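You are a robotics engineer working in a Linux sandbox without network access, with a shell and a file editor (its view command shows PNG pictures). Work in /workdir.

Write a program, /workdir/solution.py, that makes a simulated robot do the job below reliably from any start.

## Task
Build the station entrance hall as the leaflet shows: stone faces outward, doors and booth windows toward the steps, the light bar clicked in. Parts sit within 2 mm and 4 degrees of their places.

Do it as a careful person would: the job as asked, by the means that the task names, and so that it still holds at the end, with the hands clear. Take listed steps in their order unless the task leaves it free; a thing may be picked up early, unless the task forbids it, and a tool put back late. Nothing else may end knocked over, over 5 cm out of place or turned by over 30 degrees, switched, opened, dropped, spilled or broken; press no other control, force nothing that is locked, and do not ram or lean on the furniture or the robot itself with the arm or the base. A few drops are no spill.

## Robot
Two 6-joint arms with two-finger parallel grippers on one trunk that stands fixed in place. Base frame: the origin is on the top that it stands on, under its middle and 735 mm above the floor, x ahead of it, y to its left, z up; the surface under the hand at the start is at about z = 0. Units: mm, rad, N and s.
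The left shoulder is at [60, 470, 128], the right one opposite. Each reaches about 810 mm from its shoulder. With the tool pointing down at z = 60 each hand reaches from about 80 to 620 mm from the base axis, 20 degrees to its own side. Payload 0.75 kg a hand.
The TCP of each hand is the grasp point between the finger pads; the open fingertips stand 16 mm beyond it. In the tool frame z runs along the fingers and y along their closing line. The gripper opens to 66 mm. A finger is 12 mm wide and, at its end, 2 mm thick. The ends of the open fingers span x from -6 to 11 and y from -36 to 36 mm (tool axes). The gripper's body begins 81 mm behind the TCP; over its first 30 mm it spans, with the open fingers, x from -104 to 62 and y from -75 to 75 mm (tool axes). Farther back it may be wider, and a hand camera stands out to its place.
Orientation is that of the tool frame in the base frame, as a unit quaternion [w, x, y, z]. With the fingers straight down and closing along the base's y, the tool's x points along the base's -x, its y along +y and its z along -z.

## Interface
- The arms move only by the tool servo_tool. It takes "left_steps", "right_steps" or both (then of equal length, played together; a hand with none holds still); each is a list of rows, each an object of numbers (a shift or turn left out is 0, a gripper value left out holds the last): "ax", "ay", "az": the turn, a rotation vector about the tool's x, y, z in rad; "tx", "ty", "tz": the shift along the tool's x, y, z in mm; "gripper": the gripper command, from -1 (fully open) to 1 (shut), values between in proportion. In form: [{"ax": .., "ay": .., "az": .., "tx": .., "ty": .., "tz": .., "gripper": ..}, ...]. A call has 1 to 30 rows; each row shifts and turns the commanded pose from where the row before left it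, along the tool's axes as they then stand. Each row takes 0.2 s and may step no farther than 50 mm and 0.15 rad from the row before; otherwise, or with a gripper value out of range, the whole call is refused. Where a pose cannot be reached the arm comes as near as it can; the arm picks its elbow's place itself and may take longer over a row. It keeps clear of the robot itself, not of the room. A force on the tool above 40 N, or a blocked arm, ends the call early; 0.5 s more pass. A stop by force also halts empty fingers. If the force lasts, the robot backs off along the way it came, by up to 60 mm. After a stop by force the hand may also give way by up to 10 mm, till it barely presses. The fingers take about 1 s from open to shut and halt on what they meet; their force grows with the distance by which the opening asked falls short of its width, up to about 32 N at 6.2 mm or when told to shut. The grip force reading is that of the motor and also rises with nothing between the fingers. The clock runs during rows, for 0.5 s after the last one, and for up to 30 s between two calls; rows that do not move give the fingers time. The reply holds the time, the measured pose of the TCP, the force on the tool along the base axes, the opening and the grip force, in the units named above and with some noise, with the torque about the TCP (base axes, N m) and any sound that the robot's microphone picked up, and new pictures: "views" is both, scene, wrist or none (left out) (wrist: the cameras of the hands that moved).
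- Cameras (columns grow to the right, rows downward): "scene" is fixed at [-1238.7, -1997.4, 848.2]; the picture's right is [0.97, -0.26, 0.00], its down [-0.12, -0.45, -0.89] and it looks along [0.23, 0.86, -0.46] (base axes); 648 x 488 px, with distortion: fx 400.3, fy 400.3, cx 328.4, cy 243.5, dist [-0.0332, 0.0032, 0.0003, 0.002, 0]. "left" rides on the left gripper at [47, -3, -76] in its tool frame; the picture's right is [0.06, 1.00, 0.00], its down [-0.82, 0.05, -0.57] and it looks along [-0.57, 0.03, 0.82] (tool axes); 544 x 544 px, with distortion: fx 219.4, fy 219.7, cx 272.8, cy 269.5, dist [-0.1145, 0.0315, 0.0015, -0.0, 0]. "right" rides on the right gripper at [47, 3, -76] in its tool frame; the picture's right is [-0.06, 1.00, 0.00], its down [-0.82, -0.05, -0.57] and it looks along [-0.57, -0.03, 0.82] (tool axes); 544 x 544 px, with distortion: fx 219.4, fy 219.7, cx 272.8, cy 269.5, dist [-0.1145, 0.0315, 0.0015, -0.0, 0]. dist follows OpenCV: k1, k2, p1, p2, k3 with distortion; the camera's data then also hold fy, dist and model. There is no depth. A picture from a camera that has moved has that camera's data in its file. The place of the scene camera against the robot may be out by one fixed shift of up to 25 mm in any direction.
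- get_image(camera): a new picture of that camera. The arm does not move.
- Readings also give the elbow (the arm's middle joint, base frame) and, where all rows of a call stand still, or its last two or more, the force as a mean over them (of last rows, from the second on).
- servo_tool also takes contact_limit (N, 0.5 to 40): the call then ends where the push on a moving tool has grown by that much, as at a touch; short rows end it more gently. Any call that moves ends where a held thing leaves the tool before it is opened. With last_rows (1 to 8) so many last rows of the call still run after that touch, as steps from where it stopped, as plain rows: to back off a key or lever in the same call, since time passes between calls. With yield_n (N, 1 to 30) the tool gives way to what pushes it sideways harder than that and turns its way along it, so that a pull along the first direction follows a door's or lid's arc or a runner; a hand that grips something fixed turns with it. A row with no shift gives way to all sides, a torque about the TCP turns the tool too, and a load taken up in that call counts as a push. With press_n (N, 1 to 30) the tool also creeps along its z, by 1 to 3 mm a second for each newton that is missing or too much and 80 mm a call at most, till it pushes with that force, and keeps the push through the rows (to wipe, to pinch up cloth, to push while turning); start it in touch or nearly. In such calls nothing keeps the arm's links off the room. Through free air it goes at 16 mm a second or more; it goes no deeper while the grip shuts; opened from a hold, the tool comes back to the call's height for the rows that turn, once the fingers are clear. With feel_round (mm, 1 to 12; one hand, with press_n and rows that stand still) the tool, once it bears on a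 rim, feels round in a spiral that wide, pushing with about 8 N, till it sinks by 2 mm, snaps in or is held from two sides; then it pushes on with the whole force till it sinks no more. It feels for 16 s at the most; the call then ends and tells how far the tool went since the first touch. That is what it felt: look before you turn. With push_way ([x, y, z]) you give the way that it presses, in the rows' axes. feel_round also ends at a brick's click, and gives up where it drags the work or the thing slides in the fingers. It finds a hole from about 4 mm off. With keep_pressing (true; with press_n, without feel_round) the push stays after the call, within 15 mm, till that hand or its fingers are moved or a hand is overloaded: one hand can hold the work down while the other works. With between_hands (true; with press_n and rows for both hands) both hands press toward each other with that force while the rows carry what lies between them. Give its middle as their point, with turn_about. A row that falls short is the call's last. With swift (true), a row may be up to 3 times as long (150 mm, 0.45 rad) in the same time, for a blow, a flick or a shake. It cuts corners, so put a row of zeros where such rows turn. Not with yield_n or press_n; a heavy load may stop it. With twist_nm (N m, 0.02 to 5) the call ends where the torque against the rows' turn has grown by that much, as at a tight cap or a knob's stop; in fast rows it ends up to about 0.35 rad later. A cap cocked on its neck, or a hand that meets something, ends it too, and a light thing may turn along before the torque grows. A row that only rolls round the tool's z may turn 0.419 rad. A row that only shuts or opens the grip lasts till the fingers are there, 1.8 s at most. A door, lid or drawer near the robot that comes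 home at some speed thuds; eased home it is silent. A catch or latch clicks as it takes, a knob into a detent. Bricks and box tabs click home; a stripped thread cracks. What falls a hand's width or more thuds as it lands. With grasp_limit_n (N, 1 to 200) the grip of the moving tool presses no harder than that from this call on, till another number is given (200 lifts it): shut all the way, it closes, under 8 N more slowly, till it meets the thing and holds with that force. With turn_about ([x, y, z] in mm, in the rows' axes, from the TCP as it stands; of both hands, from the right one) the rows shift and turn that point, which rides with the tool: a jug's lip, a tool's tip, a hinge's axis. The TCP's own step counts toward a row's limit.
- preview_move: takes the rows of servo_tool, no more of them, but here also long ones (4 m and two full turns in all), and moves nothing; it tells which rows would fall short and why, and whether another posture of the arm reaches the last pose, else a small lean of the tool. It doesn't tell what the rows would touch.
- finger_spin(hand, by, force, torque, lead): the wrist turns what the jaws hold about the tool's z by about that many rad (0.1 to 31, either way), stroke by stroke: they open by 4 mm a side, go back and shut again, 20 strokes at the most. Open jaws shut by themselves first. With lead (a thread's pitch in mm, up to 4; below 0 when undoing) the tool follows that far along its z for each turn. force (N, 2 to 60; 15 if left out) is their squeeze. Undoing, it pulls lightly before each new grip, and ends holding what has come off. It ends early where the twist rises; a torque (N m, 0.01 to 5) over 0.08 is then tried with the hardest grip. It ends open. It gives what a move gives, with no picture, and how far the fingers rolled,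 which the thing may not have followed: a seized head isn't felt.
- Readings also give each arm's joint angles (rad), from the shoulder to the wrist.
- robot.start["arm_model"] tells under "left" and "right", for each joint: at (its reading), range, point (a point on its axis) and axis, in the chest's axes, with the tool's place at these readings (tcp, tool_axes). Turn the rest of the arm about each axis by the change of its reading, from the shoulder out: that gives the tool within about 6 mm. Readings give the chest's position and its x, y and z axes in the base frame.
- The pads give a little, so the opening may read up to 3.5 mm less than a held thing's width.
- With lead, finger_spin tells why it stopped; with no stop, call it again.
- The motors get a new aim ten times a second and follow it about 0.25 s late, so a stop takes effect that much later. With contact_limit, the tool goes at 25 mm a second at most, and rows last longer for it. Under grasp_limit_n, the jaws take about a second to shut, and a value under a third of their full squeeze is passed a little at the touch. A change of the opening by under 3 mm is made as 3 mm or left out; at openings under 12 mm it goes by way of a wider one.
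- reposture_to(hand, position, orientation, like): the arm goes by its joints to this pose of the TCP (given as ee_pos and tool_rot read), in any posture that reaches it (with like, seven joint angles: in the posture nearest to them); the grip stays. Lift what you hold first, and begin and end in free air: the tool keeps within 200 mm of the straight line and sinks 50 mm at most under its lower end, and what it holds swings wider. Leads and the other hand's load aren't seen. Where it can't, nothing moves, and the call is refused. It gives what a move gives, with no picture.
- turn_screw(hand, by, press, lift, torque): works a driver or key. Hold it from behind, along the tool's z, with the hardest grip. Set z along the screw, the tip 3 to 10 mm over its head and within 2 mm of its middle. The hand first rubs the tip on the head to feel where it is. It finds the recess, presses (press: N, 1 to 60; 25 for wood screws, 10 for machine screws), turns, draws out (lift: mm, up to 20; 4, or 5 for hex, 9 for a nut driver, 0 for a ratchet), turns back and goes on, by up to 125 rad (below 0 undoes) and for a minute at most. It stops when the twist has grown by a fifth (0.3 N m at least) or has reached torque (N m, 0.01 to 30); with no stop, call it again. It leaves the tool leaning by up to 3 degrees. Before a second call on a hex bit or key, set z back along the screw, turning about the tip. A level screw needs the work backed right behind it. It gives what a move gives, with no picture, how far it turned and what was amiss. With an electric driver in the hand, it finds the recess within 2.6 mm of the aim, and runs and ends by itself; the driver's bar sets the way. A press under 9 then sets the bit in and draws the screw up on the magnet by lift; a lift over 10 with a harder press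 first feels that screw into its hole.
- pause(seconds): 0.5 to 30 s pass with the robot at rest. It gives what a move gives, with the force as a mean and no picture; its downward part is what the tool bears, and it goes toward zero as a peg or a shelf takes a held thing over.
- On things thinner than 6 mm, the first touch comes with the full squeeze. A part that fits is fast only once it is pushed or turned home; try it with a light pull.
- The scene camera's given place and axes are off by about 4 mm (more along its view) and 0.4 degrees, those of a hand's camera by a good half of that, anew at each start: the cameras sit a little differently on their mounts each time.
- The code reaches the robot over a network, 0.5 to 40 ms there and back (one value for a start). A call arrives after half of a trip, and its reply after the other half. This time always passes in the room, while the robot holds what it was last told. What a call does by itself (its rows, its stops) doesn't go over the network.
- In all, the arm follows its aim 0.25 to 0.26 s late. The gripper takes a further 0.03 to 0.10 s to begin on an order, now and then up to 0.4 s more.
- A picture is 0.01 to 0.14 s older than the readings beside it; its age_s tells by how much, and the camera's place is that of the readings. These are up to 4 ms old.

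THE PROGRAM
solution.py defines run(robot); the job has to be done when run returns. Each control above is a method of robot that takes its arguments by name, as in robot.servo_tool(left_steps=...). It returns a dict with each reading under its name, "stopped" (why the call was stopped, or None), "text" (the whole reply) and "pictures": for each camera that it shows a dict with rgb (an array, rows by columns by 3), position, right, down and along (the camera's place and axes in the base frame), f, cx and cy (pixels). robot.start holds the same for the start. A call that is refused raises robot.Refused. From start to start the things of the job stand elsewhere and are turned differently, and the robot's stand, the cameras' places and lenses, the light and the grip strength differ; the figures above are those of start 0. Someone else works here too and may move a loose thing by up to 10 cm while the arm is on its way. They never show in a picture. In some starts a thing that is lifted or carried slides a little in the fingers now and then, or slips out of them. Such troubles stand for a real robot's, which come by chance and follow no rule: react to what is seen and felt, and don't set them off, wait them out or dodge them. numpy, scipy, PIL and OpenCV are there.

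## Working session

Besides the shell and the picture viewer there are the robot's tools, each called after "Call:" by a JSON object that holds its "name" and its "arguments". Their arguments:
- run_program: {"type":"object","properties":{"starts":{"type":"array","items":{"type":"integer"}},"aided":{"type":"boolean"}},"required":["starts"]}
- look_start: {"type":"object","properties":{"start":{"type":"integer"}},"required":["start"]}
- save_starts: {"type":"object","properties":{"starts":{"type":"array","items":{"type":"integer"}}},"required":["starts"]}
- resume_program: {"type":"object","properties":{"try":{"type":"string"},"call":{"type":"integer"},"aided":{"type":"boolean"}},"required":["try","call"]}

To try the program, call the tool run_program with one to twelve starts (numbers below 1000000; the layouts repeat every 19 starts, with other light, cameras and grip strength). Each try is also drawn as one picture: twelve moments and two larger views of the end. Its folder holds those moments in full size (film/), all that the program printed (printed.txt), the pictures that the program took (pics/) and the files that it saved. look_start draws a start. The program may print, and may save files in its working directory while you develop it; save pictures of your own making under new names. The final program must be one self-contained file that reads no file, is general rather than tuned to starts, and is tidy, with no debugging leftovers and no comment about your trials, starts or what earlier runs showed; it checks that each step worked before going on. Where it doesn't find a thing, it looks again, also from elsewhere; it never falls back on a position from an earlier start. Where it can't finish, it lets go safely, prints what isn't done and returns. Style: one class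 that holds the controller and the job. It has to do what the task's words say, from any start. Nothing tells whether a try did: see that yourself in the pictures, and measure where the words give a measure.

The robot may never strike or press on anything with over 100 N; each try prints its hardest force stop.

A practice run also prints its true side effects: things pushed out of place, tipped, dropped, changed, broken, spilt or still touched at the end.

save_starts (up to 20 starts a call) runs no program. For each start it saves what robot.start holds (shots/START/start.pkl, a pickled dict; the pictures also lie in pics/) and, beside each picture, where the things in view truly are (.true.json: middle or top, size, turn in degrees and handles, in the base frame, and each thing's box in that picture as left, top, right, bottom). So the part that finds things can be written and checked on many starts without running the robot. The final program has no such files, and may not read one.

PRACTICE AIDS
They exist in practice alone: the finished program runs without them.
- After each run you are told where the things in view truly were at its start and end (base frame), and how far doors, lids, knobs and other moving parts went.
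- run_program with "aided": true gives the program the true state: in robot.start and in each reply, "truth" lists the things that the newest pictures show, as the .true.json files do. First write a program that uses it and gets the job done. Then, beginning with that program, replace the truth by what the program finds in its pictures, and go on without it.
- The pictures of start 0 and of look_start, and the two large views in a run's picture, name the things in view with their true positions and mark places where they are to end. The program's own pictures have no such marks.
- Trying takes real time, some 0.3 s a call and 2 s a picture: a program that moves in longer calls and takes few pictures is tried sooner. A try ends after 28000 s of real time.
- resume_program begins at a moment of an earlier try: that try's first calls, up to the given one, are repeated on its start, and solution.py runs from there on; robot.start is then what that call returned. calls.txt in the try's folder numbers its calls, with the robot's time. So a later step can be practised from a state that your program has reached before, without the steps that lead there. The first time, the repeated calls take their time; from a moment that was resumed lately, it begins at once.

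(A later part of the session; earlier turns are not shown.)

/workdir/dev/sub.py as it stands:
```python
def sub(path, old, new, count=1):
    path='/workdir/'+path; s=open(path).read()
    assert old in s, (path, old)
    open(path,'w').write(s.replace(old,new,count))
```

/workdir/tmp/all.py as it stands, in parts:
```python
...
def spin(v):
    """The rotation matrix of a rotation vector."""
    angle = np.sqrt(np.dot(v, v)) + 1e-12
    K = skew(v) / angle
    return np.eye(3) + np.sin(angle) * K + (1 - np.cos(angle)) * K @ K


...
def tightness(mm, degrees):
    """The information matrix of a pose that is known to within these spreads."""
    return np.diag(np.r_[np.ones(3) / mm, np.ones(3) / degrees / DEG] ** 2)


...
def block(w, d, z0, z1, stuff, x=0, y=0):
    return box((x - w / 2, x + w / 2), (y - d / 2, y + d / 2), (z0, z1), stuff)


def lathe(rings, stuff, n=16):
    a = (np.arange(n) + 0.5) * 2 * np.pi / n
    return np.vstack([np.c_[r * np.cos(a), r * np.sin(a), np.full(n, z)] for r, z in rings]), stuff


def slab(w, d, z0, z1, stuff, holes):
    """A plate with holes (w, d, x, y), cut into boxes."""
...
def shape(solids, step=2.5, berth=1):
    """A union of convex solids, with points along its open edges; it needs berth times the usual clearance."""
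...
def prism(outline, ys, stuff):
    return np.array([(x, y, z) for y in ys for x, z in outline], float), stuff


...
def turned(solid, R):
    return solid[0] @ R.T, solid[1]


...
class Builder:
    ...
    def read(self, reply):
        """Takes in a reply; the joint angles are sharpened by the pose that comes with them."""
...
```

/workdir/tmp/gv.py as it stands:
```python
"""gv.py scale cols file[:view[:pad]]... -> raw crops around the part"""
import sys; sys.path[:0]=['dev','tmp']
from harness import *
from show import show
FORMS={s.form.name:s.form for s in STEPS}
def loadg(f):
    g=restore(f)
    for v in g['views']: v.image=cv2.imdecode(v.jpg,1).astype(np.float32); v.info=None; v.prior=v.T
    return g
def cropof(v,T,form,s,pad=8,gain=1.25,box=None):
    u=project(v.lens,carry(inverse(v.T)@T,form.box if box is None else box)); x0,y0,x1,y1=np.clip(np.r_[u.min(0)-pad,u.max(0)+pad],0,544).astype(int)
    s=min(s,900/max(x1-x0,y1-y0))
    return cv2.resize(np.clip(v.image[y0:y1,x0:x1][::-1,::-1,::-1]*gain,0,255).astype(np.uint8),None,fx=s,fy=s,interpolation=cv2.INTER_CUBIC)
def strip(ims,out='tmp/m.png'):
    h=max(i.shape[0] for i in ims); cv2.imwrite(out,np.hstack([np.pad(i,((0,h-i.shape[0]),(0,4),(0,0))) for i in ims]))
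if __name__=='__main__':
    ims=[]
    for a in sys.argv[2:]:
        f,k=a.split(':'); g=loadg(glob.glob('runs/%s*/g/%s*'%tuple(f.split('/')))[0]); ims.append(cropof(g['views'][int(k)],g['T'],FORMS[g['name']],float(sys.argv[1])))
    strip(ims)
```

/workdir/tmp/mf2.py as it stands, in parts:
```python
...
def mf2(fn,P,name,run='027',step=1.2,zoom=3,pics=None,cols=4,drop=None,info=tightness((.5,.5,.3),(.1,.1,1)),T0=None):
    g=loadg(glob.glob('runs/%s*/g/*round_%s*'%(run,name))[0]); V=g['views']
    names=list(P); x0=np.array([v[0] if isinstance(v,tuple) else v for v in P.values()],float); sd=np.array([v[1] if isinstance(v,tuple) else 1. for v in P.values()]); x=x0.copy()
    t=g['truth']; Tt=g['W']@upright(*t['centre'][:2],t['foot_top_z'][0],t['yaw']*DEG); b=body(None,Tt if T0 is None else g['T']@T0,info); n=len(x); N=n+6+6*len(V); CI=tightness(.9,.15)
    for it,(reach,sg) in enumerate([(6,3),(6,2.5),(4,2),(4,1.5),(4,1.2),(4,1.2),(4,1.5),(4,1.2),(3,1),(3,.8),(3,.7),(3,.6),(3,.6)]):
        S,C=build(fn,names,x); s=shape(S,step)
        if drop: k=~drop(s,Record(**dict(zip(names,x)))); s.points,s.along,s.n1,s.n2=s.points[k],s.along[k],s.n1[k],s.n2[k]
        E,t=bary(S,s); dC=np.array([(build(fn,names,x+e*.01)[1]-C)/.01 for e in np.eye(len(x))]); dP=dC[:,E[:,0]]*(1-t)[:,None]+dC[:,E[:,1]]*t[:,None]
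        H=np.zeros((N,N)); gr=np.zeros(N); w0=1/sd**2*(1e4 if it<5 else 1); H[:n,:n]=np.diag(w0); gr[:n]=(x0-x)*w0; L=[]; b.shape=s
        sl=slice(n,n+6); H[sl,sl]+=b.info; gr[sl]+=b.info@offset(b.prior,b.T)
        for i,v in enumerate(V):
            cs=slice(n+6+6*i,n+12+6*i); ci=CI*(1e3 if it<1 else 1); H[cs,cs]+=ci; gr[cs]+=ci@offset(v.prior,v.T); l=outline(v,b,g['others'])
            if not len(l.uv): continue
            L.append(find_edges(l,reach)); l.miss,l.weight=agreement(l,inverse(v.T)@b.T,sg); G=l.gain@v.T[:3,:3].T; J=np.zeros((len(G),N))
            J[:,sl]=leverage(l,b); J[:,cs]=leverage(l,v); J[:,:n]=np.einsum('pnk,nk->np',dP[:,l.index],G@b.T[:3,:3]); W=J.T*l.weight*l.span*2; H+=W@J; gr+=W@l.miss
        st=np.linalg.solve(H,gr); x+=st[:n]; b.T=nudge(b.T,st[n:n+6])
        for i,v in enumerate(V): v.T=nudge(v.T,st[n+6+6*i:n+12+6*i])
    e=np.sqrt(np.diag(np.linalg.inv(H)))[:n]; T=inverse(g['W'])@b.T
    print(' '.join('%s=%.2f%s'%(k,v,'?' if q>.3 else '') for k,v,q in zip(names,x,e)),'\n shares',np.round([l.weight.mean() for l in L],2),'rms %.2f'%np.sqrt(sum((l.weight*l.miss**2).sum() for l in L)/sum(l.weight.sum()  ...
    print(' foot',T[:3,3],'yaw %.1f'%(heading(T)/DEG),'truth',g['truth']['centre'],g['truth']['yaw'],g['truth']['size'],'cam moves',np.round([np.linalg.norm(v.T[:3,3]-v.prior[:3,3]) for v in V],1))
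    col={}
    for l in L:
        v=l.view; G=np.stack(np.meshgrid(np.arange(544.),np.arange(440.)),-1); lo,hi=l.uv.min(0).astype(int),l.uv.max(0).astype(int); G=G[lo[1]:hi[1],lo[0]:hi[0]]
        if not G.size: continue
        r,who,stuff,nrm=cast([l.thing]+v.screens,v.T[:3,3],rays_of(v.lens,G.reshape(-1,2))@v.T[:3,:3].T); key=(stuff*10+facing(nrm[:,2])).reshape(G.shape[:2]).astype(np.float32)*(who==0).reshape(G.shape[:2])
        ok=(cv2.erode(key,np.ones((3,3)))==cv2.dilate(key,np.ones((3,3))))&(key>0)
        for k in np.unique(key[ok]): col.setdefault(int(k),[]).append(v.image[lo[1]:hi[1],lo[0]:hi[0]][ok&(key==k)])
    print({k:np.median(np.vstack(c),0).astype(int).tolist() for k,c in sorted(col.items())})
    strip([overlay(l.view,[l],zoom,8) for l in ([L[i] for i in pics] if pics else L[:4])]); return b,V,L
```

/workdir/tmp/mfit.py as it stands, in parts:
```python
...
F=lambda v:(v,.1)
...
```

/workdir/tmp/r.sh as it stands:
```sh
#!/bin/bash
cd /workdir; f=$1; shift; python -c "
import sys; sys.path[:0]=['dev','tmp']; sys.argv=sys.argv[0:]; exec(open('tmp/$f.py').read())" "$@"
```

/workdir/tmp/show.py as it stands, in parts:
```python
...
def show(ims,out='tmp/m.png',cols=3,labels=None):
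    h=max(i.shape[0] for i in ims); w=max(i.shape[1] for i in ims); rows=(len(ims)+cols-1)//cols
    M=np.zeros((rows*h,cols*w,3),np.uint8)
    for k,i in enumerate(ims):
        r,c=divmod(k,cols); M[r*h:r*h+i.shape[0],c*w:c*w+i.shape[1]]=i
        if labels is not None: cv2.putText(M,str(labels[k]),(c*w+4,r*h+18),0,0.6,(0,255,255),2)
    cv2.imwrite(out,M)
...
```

View /workdir/tmp/m.png

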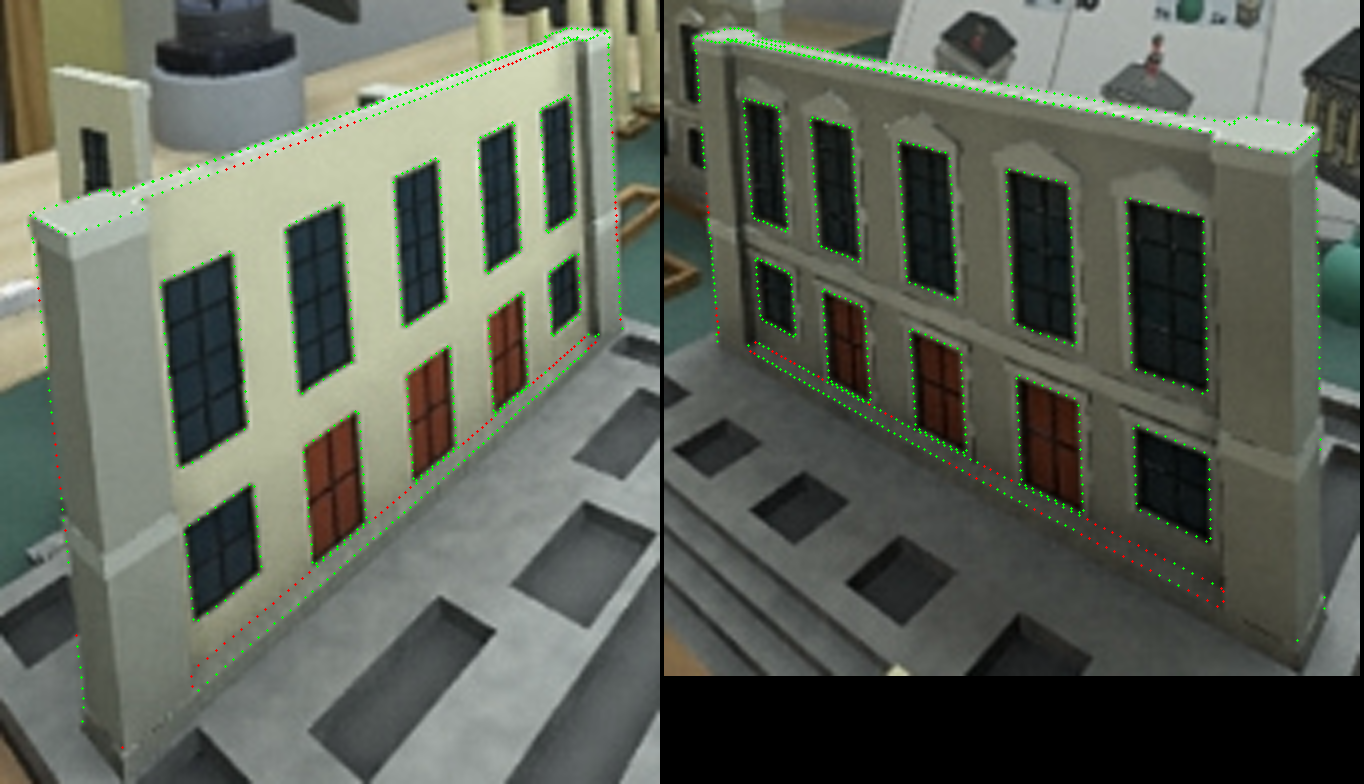

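```bash
cd /workdir; python - <<'E'
import sys; sys.path.insert(0,'dev')
from sub import sub
sub('tmp/mf2.py',"'runs/%s*/g/*round_%s*'%(run,name)","'runs/%s*/g/*%s*'%(run,name if name[0].isdigit() else 'round_'+name)")
E
cat > tmp/t2.py <<'E'
from mf2 import *
def m(p):
    S=[block(174,14,0,9.2,PAVING),box((-80,80),(-3,3),(9.2,100),STONE),box((-80,80),(-3.5,0),(96,100),STONE)]
    for s in(-1,1): S+=[block(13.6,13.3,9.2,96,STONE,x=s*79.8),block(14.4,14.2,96,100,STONE,x=s*79.8)]
    for k in range(-2,3):
        x=(0,p.b1,p.b2)[abs(k)]*np.sign(k)
        for z0,z1 in((p.u0,p.u1),(p.l0,p.l1)): S+=[block(p.w,6.3,z0,z1,GLASS,x=x)]
    return S
for f in('0249','0230','0234'): b,V,L=mf2(m,dict(u0=48.6,u1=84.3,l0=17.7,l1=37.1,w=16.2,b1=31.3,b2=61.1),f,run='026',pics=[0,1],zoom=4,step=2,T0=np.eye(4),info=tightness(1,.5))
E
tmp/r.sh t2 | grep -v '^{'; cp tmp/m.png tmp/m1.png; tmp/r.sh t1 column 2.6 14
```

```text
u0=47.59? u1=84.40? l0=15.93? l1=35.76? w=16.39? b1=31.96? b2=60.87? 
 shares [0.65 0.73] rms 0.46
 foot [ 404.56 -199.74   17.52] yaw 89.7 truth [402.0, -200.0, 66.0] 90.0 [174.0, 14.0, 100.0] cam moves [0.7 0.9]
u0=48.25? u1=84.47? l0=17.61? l1=37.15? w=16.38? b1=32.20? b2=61.18? 
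 shares [0.85 0.69] rms 0.27
 foot [ 409.13 -198.66   32.26] yaw 89.1 truth [409.0, -199.0, 82.0] 89.0 [174.0, 14.0, 100.0] cam moves [0.6 0.2]
u0=48.59? u1=84.55? l0=17.94? l1=37.43? w=16.40? b1=32.25? b2=61.35? 
 shares [0.83 0.71] rms 0.30
 foot [ 401.32 -201.55   22.17] yaw 89.8 truth [402.0, -202.0, 72.0] 90.0 [174.0, 14.0, 100.0] cam moves [0.5 0.4]
```

View /workdir/tmp/m.png

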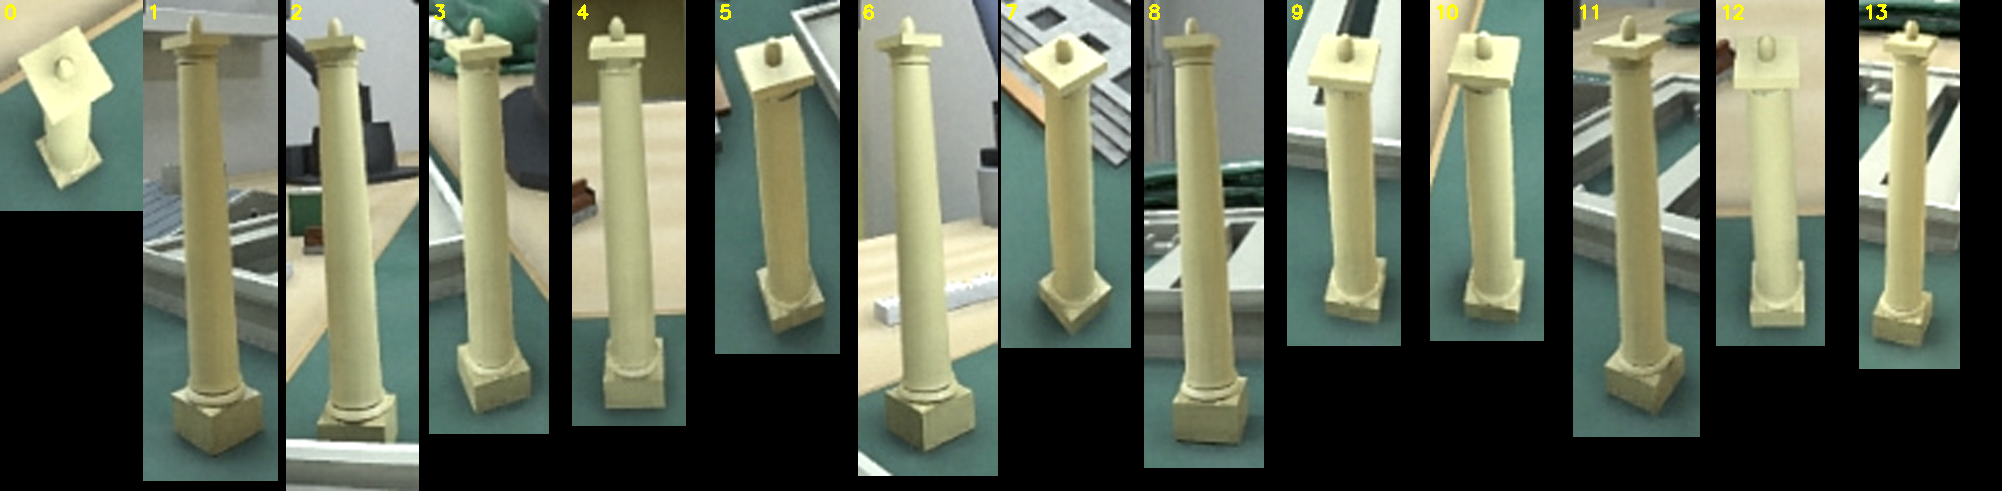

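```bash
cd /workdir; cat > tmp/t2.py <<'E'
from mf2 import *
def m(p):
    return [block(p.B,p.B,0,p.h,SAND),lathe([(p.rt,p.h),(p.rt,p.ht)],SAND),lathe([(p.r0,p.ht),(p.r1,50),(p.r2,p.hn)],SAND),lathe([(p.r2,p.hn),(p.r3,p.hc)],SAND),block(p.C,p.C,p.hc,p.H,SAND),lathe([(p.rp,p.H),(p.rp,103),(p.rq,p.top)],SAND,8)]
b,V,L=mf2(m,dict(B=F(16),h=10,rt=7.5,ht=12,r0=6.6,r1=(6.3,.2),r2=5.2,hn=94,r3=6.5,hc=97,C=15,H=100,rp=2.2,rq=1.1,top=106),'column',pics=[1,3,5,6,7,8,9],zoom=4,step=2)
E
tmp/r.sh t2; cp tmp/m.png tmp/m1.png;  tmp/r.sh t1 ceil 1.6 4 "[0,1,2,3,4,5,6,7]"; cp tmp/m.png tmp/m2.png
```

```text
B=15.98 h=8.28 rt=4.36 ht=10.07 r0=6.47 r1=6.19 r2=5.49 hn=93.33 r3=6.84? hc=96.79 C=14.18 H=99.85 rp=2.16 rq=1.01 top=105.95 
 shares [0.85 0.74 0.73 0.7  0.85 0.83 0.73 0.78 0.73 0.82 0.83 0.79 0.61 0.83] rms 0.33
 foot [ 224.39 -299.7     9.25] yaw -90.7 truth [225.0, -299.0, 62.0] -91.0 [16.0, 16.0, 106.0] cam moves [1.  0.5 0.6 0.2 0.5 0.6 0.8 1.9 0.6 0.6 0.5 0.8 0.2 0.6]
{100: [144, 143, 99], 101: [178, 178, 135], 102: [217, 218, 172]}
```

View /workdir/tmp/m1.png

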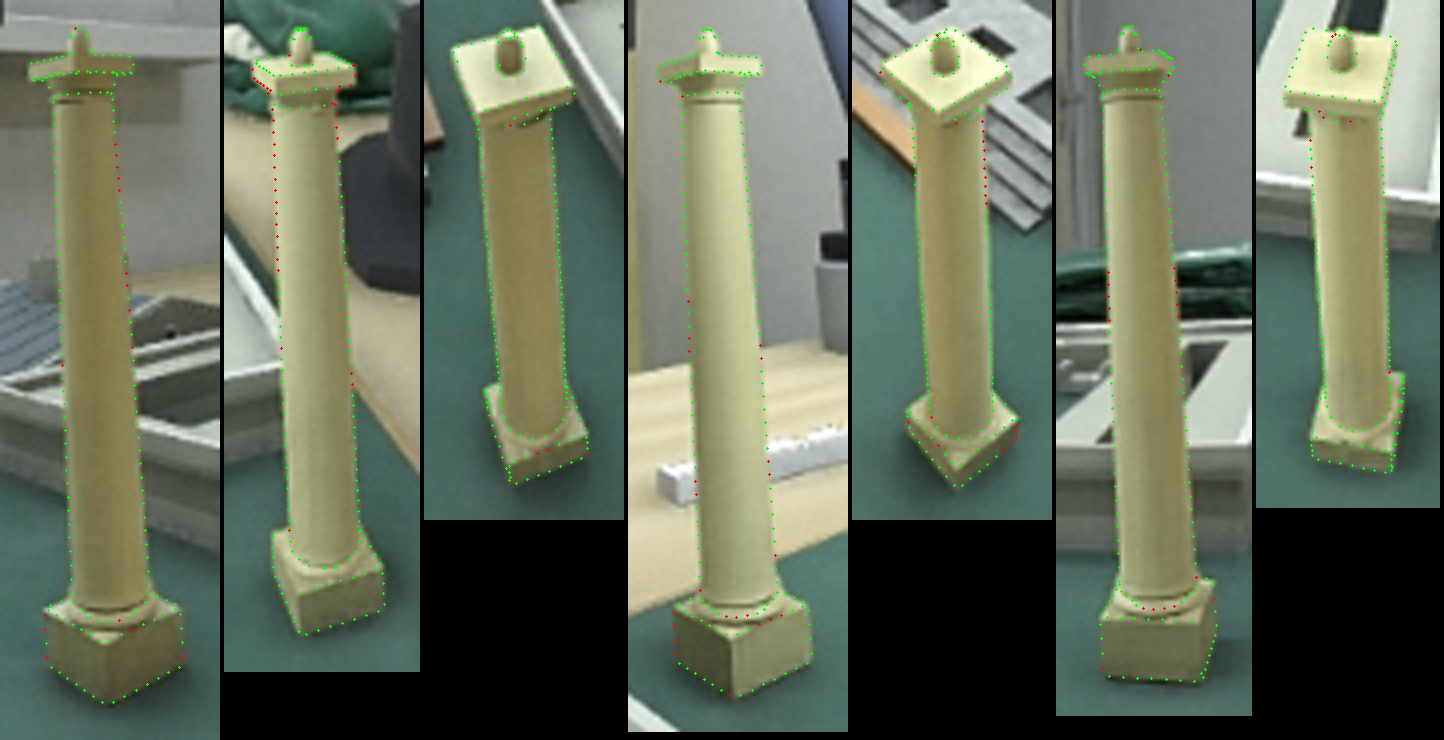

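View /workdir/tmp/m2.png

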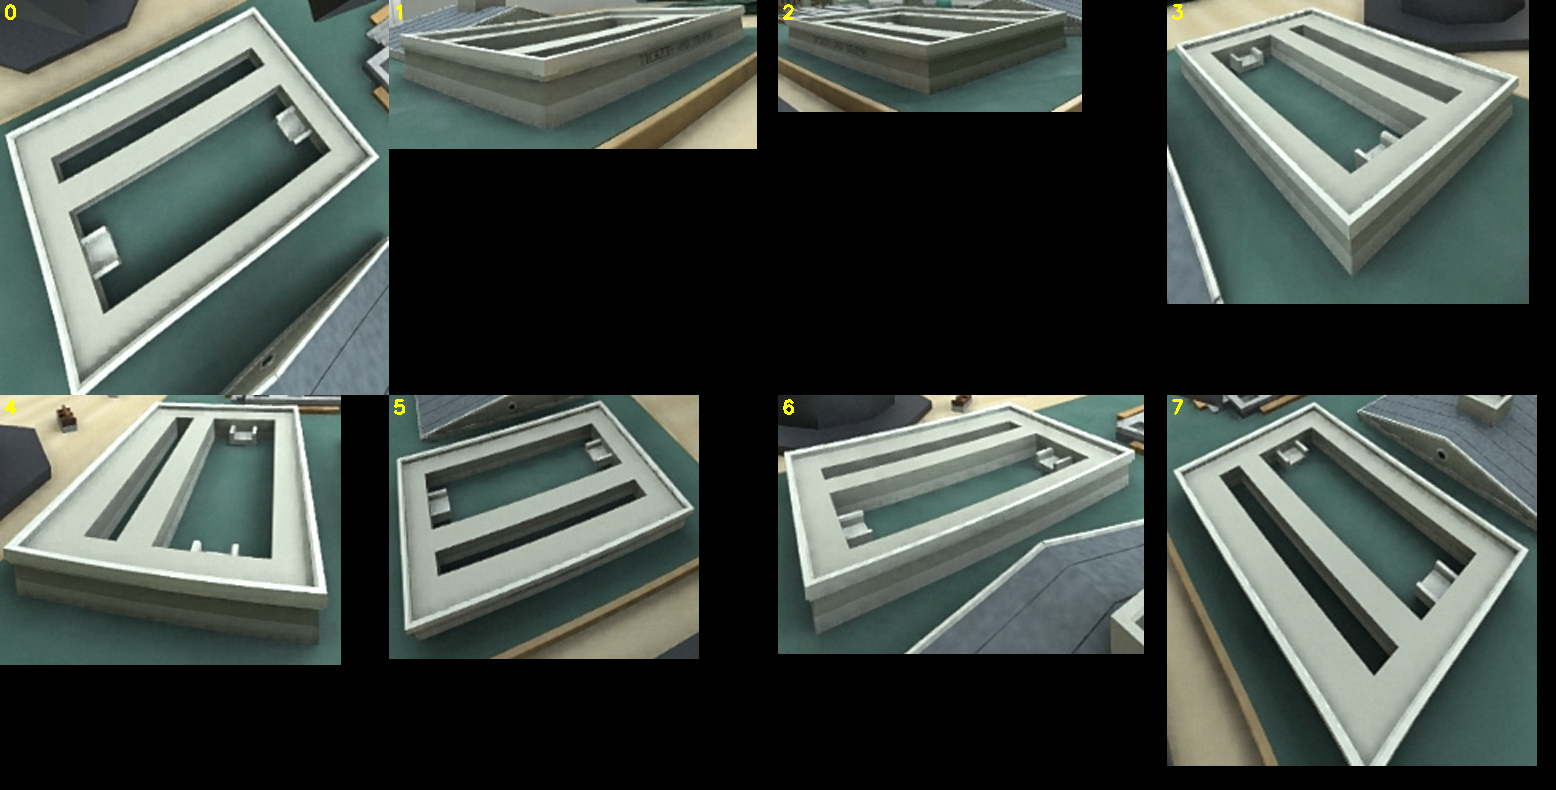

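```bash
cd /workdir; cat > tmp/t2.py <<'E'
from mf2 import *
def m(p):
    return (slab(p.W,p.D,p.rz,p.H,WHITE,[(p.iw,p.id,0,0)])+slab(p.w,p.d,0,p.h,WHITE,[(p.ow,p.b1-p.b0,0,(p.b0+p.b1)/2),(p.ow,p.n1-p.n0,0,(p.n0+p.n1)/2)])
      +[box((s*p.cx,s*75),ys,(p.cz,top),WHITE) for s in(-1,1) for ys,top in(((p.cy-p.co,p.cy+p.co),p.cf),((p.cy-p.co,p.cy-p.ci),p.ct),((p.cy+p.ci,p.cy+p.co),p.ct))])
b,V,L=mf2(m,dict(W=187,D=125,rz=17,H=22.3,iw=180,id=118,w=181,d=120,h=17.3,ow=148,b0=-6,b1=44,n0=-38,n1=-22,cx=60,cz=3,cy=19,co=9.7,ci=7,cf=6,ct=11.5),'ceil',pics=[0,4],zoom=4,step=1.5)
ims=[]
for i,s in((0,1),(0,-1),(3,1),(3,-1),(4,1),(4,-1),(7,-1),(7,1)):
    ims.append(cropof(V[i],b.T,FRAME,9,6,1.0,box((s*58,s*76),(7,31),(0,14),0)[0]))
show(ims,'tmp/m2.png',4)
E
tmp/r.sh t2; cp tmp/m.png tmp/m1.png
```

```text
W=188.07 D=125.49 rz=17.31 H=22.04 iw=180.47 id=117.77 w=182.90 d=120.39 h=17.15 ow=149.04 b0=-6.18 b1=44.24 n0=-38.39 n1=-22.17 cx=60.60 cz=2.38 cy=19.03 co=9.99 ci=7.49 cf=6.07 ct=11.27 
 shares [0.89 0.81 0.83 0.87 0.85 0.85 0.89 0.88 0.87 0.84] rms 0.27
 foot [ 274.38 -436.16    9.37] yaw -90.0 truth [275.0, -435.0, 20.0] -90.0 [187.0, 125.0, 22.0] cam moves [0.5 0.6 1.  0.9 0.6 2.  0.6 1.5 0.6 0.6]
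{80: [83, 88, 79], 82: [183, 192, 181]}
```

View /workdir/tmp/m1.png

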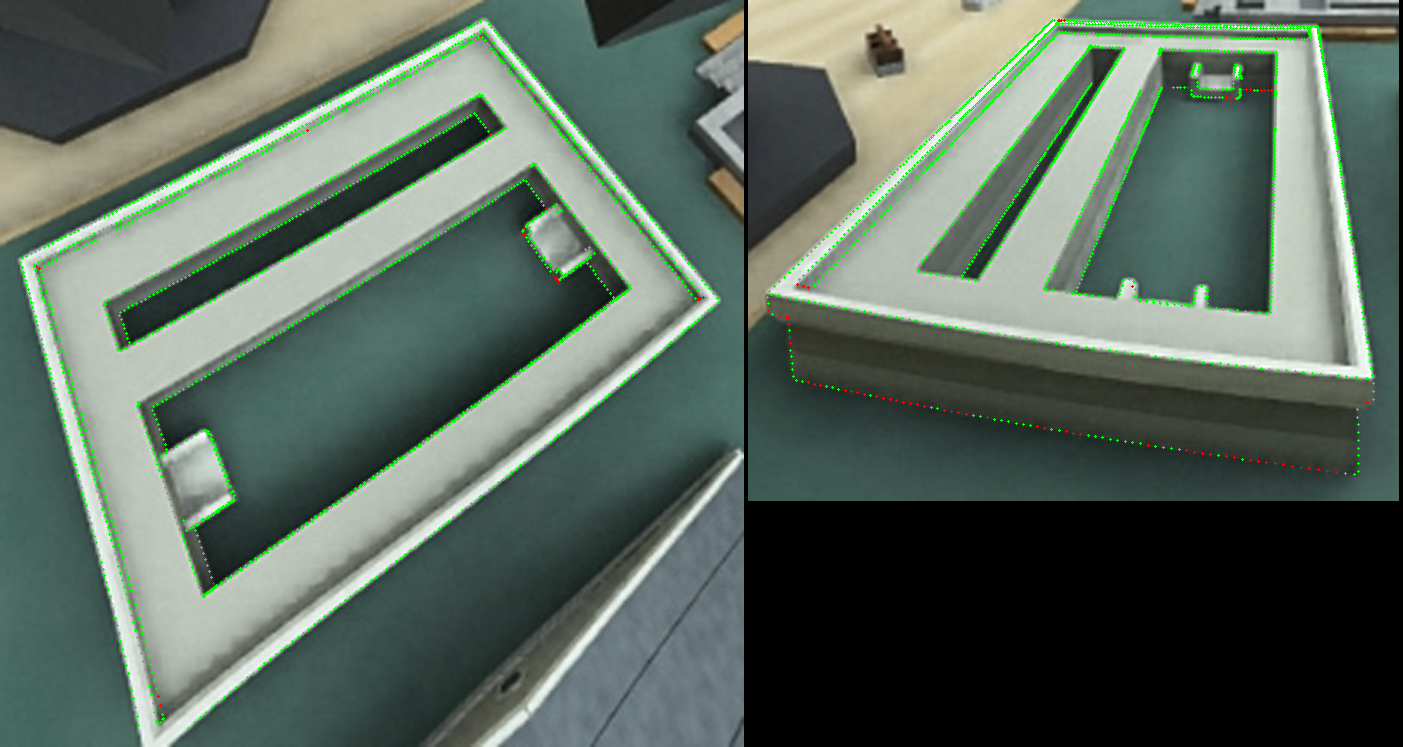

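View /workdir/tmp/m2.png

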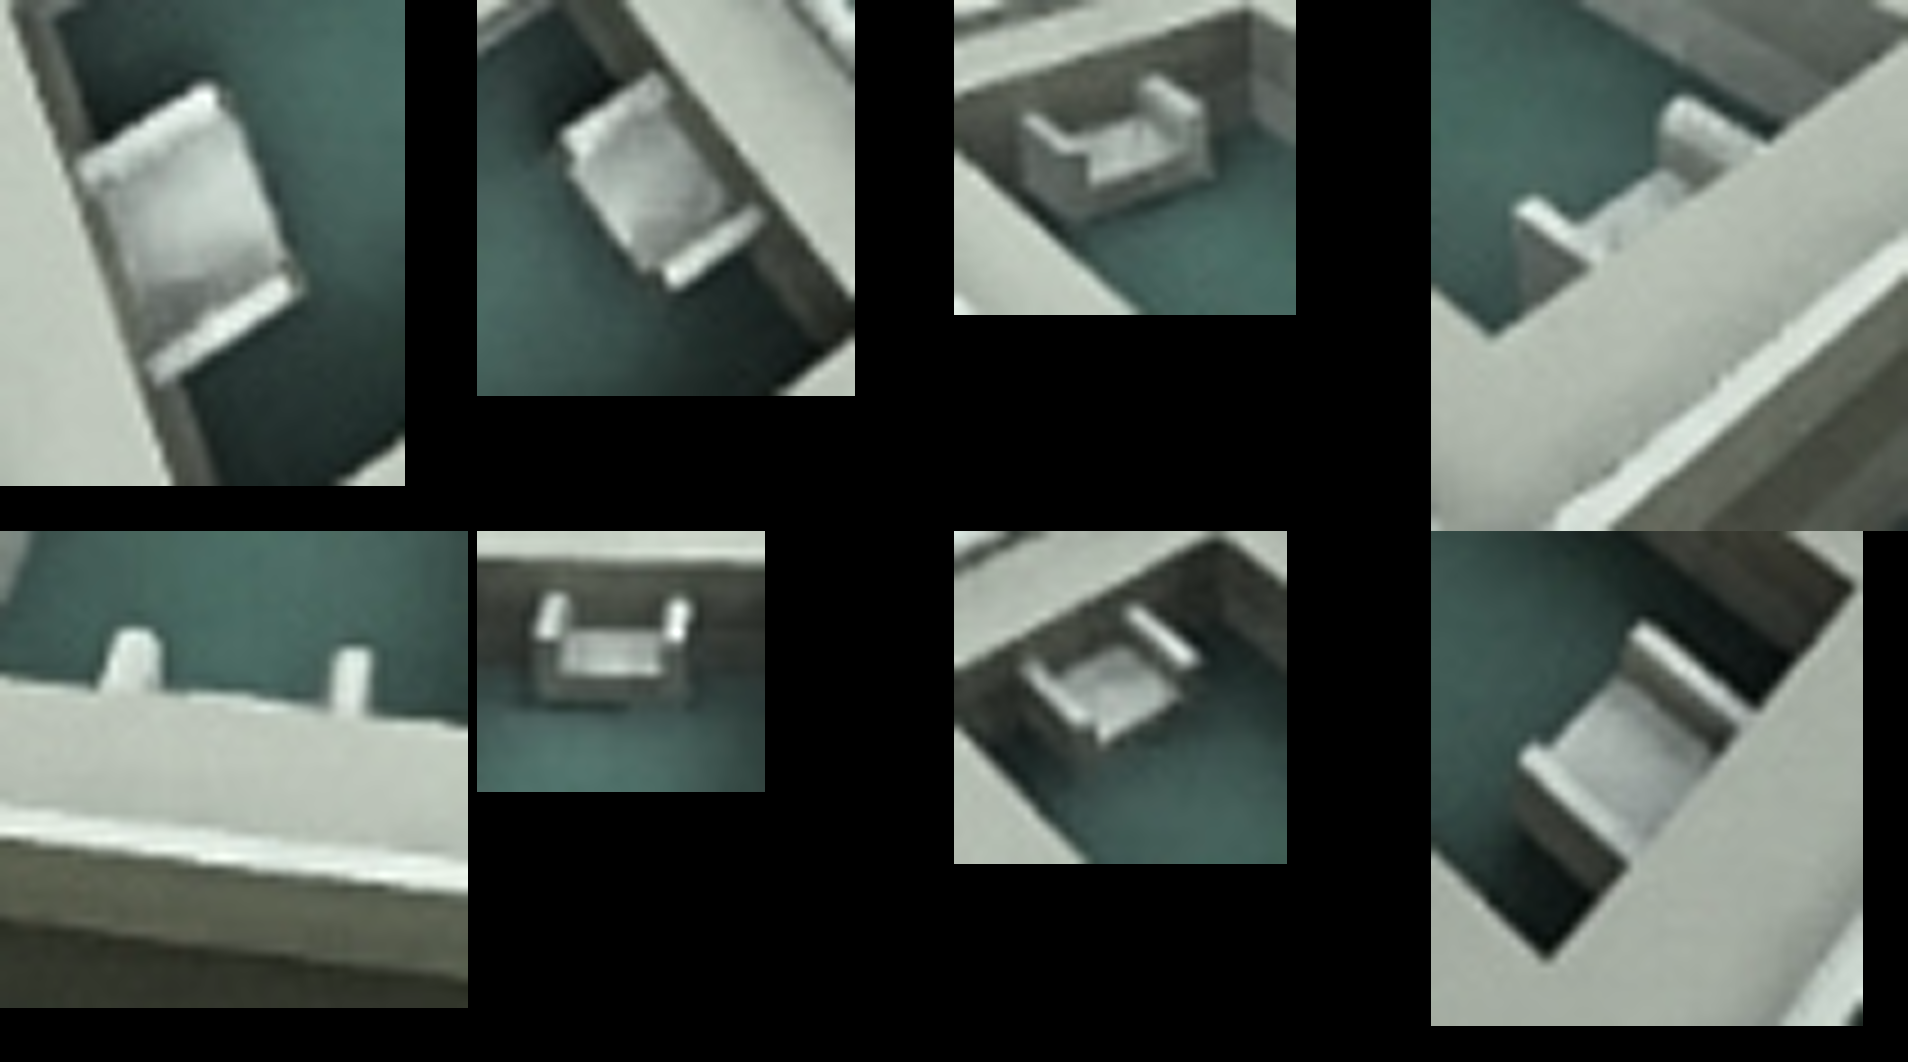

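```bash
cd /workdir; cat > tmp/t2.py <<'E'
from mf2 import *
ims=[]
def keep(): ims.append(cv2.imread('tmp/m.png'))
def m(p): return [prism(((-p.L,0),(p.L,0),(-p.L,p.e),(p.L,p.e),(0,p.r)),(-p.D,p.D),SLATE),block(p.s,p.s,20,p.f,STONE)]+slab(p.s,p.s,p.f,p.H,STONE,[(p.o,p.o,0,0)])
mf2(m,dict(L=F(89.5),D=58.5,e=5.4,r=29.4,s=32,f=38,H=44,o=25),'roof',pics=[0,3,5],zoom=2,step=1.5); keep()
def dl(r,z,y,st):
    d=prism([(r*np.cos(a),z+r*np.sin(a)) for a in np.arange(12)*np.pi/6],(-y,y),st); return [d,turned(d,spin(Z*np.pi/2))]
def m(p): return [block(p.B,p.B,0,p.h,STONE),block(p.C,p.C,p.h,p.H,WHITE),lathe([(p.rp,p.H),(p.rp,p.hp),(p.rq,p.top)],STONE,8)]+dl(p.r1,p.z,p.B/2+.2,DARK)+dl(p.r2,p.z,p.B/2+.4,LED)
mf2(m,dict(B=24,h=33.5,C=28,H=36.3,rp=4,hp=42.5,rq=2.5,top=44,r1=8.7,r2=7.5,z=21),'turret',pics=[0,1,3,5],zoom=4); keep()
def m(p): return [lathe([(p.r0,0),(p.r0,p.h0),(p.r1,14.7),(p.r2,18.4),(p.r3,21.2),(2,p.H)],TEAL),lathe([(p.sr,p.H),(0.3,p.top)],TEAL,6)]
mf2(m,dict(r0=12,h0=10.5,r1=11.3,r2=9.2,r3=6,H=22.7,sr=1.5,top=30),'dome',pics=[0,1,3,5],zoom=4,T0=np.eye(4)); keep()
def m(p): return [block(p.L,p.D,0,p.h,PIT),block(p.L,p.D,p.h,p.h+.5,LED)]+[block(p.w,p.w,p.h,p.h+.7,ORANGE,x=(k-3.5)*p.s) for k in range(8)]
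mf2(m,dict(L=F(147),D=13,h=7,w=3.7,s=17.2),'light',pics=[0,2,3,5],zoom=3); keep()
def m(p): return [block(p.L,p.D,0,p.h,GREEN),block(p.l,p.d,p.h,p.H,WHITE)]+[block(p.w,1,p.z0,p.z1,SAND,x=s*p.x,y=-p.D/2+.3) for s in(-1,1)]
mf2(m,dict(L=30,D=18,h=33.5,l=32,d=20,H=36,w=10.3,z0=17.6,z1=31.6,x=7.3),'booth',pics=[0,1,3,5],zoom=4); keep()
w=max(i.shape[1] for i in ims); M=np.vstack([np.pad(i,((0,4),(0,w-i.shape[1]),(0,0))) for i in ims]); cv2.imwrite('tmp/m.png',cv2.resize(M,None,fx=.85,fy=.85,interpolation=cv2.INTER_AREA)); print(M.shape)
E
tmp/r.sh t2
```

```text
L=89.69 D=57.89 e=6.13 r=30.43 s=32.01 f=37.53 H=43.85 o=24.83 
 shares [0.9  0.79 0.78 0.7  0.79 0.74 0.78 0.78 0.79 0.72] rms 0.36
 foot [ 429.76 -451.36    8.97] yaw -90.3 truth [430.0, -450.0, 31.0] -90.0 [179.0, 117.0, 44.0] cam moves [1.4 2.  2.8 2.  2.6 0.8 1.4 0.9 1.8 0.5]
{70: [80, 83, 74], 72: [154, 162, 153], 110: [63, 67, 59], 112: [92, 105, 110]}
B=24.34 h=33.28 C=28.19 H=36.36 rp=4.21 hp=42.87 rq=2.38? top=43.58? r1=9.45 r2=7.79 z=21.16 
 shares [0.74 0.75 0.76 0.73 0.75 0.79 0.75 0.73 0.75 0.74 0.72 0.72 0.75] rms 0.32
 foot [ 474.55 -185.97    9.49] yaw -12.3 truth [474.0, -186.0, 31.0] -12.0 [28.0, 28.0, 44.0] cam moves [0.4 0.5 0.8 0.6 0.5 0.9 0.6 1.1 1.1 0.6 0.3 0.2 0.4]
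{70: [64, 68, 59], 72: [196, 206, 198], 80: [94, 100, 89], 82: [203, 214, 206], 160: [98, 104, 98], 180: [12, 13, 7]}
r0=12.17 h0=10.59? r1=11.54 r2=9.53 r3=6.56? H=23.69? sr=2.28 top=30.65? 
 shares [0.72 0.69 0.7  0.64 0.69 0.64 0.64 0.68 0.68 0.68] rms 0.27
 foot [ 478.06 -255.25    7.56] yaw 10.6 truth [477.0, -255.0, 24.0] 31.0 [24.0, 24.0, 30.0] cam moves [0.5 0.3 0.4 0.2 0.2 0.4 0.3 0.4 1.3 0.4]
{140: [34, 61, 51], 141: [54, 97, 85], 142: [81, 140, 127]}Traceback (most recent call last):
  File "<string>", line 2, in <module>
    import sys; sys.path[:0]=['dev','tmp']; sys.argv=sys.argv[0:]; exec(open('tmp/t2.py').read())
                                                                   ~~~~^^^^^^^^^^^^^^^^^^^^^^^^^^
  File "<string>", line 13, in <module>
  File "/workdir/tmp/mf2.py", line 8, in mf2
    t=g['truth']; Tt=g['W']@upright(*t['centre'][:2],t['foot_top_z'][0],t['yaw']*DEG); b=body(None,Tt if T0 is None else g['T']@T0,info); n=len(x); N=n+6+6*len(V); CI=tightness(.9,.15)
                                     ~^^^^^^^^^^
TypeError: 'NoneType' object is not subscriptable
```

View /workdir/tmp/m.png

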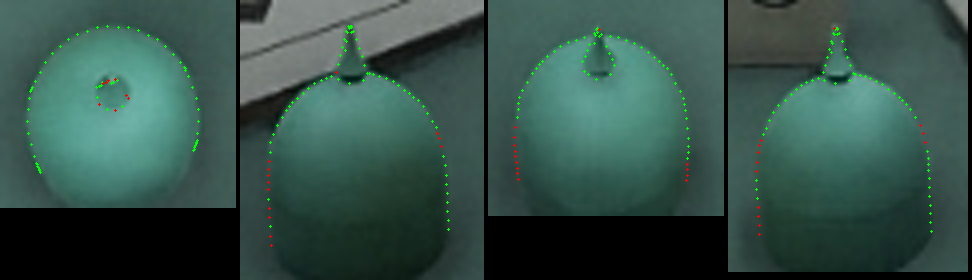

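```bash
cd /workdir; python - <<'E'
import sys; sys.path.insert(0,'dev')
from sub import sub
sub('tmp/mf2.py',"    t=g['truth']; ","    g['truth']=t=g['truth'] or dict(centre=(0,0,0),foot_top_z=(0,0),yaw=0,size=0); ")
s=open('tmp/t2.py').read().split('\n')
s=[l for l in s if "'turret'" not in l and "'dome'" not in l]
s='\n'.join(s).replace("'light',","'light',T0=np.eye(4),info=tightness((2,2,.3),(.1,.1,1)),").replace("'roof',pics=[0,3,5]","'roof',pics=[1,2,3,4,6]")
open('tmp/t2.py','w').write(s)
E
tmp/r.sh t2
```

```text
L=89.69 D=57.89 e=6.13 r=30.43 s=32.01 f=37.53 H=43.85 o=24.83 
 shares [0.9  0.79 0.78 0.7  0.79 0.74 0.78 0.78 0.79 0.72] rms 0.36
 foot [ 429.76 -451.36    8.97] yaw -90.3 truth [430.0, -450.0, 31.0] -90.0 [179.0, 117.0, 44.0] cam moves [1.4 2.  2.8 2.  2.6 0.8 1.4 0.9 1.8 0.5]
{70: [80, 83, 74], 72: [154, 162, 153], 110: [63, 67, 59], 112: [92, 105, 110]}
L=147.07 D=13.35 h=7.49 w=4.15 s=17.12 
 shares [0.69 0.86 0.79 0.82 0.66 0.75 0.73 0.74 0.86 0.62 0.8  0.89 0.88] rms 0.37
 foot [ 126.98 -170.17    0.29] yaw -96.5 truth (0, 0, 0) 0 0 cam moves [1.  0.3 0.4 0.8 0.3 0.3 0.8 1.1 0.7 0.3 0.7 1.  0.3]
{60: [124, 123, 108], 162: [238, 240, 239], 172: [237, 206, 124]}
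L=30.32 D=18.30 h=33.78? l=32.04 d=19.96 H=36.22? w=10.18 z0=16.83? z1=30.72? x=7.06 
 shares [0.84 0.85 0.87 0.87 0.85 0.84 0.89 0.89] rms 0.27
 foot [116.43  27.82  -0.1 ] yaw -177.8 truth [117.0, 28.0, 18.0] -178.0 [32.0, 20.0, 36.0] cam moves [0.2 0.3 0.3 0.5 0.4 0.4 1.2 1.2]
{80: [123, 118, 94], 82: [206, 217, 209], 100: [134, 115, 68], 130: [52, 67, 47]}
(1253, 2178, 3)
```

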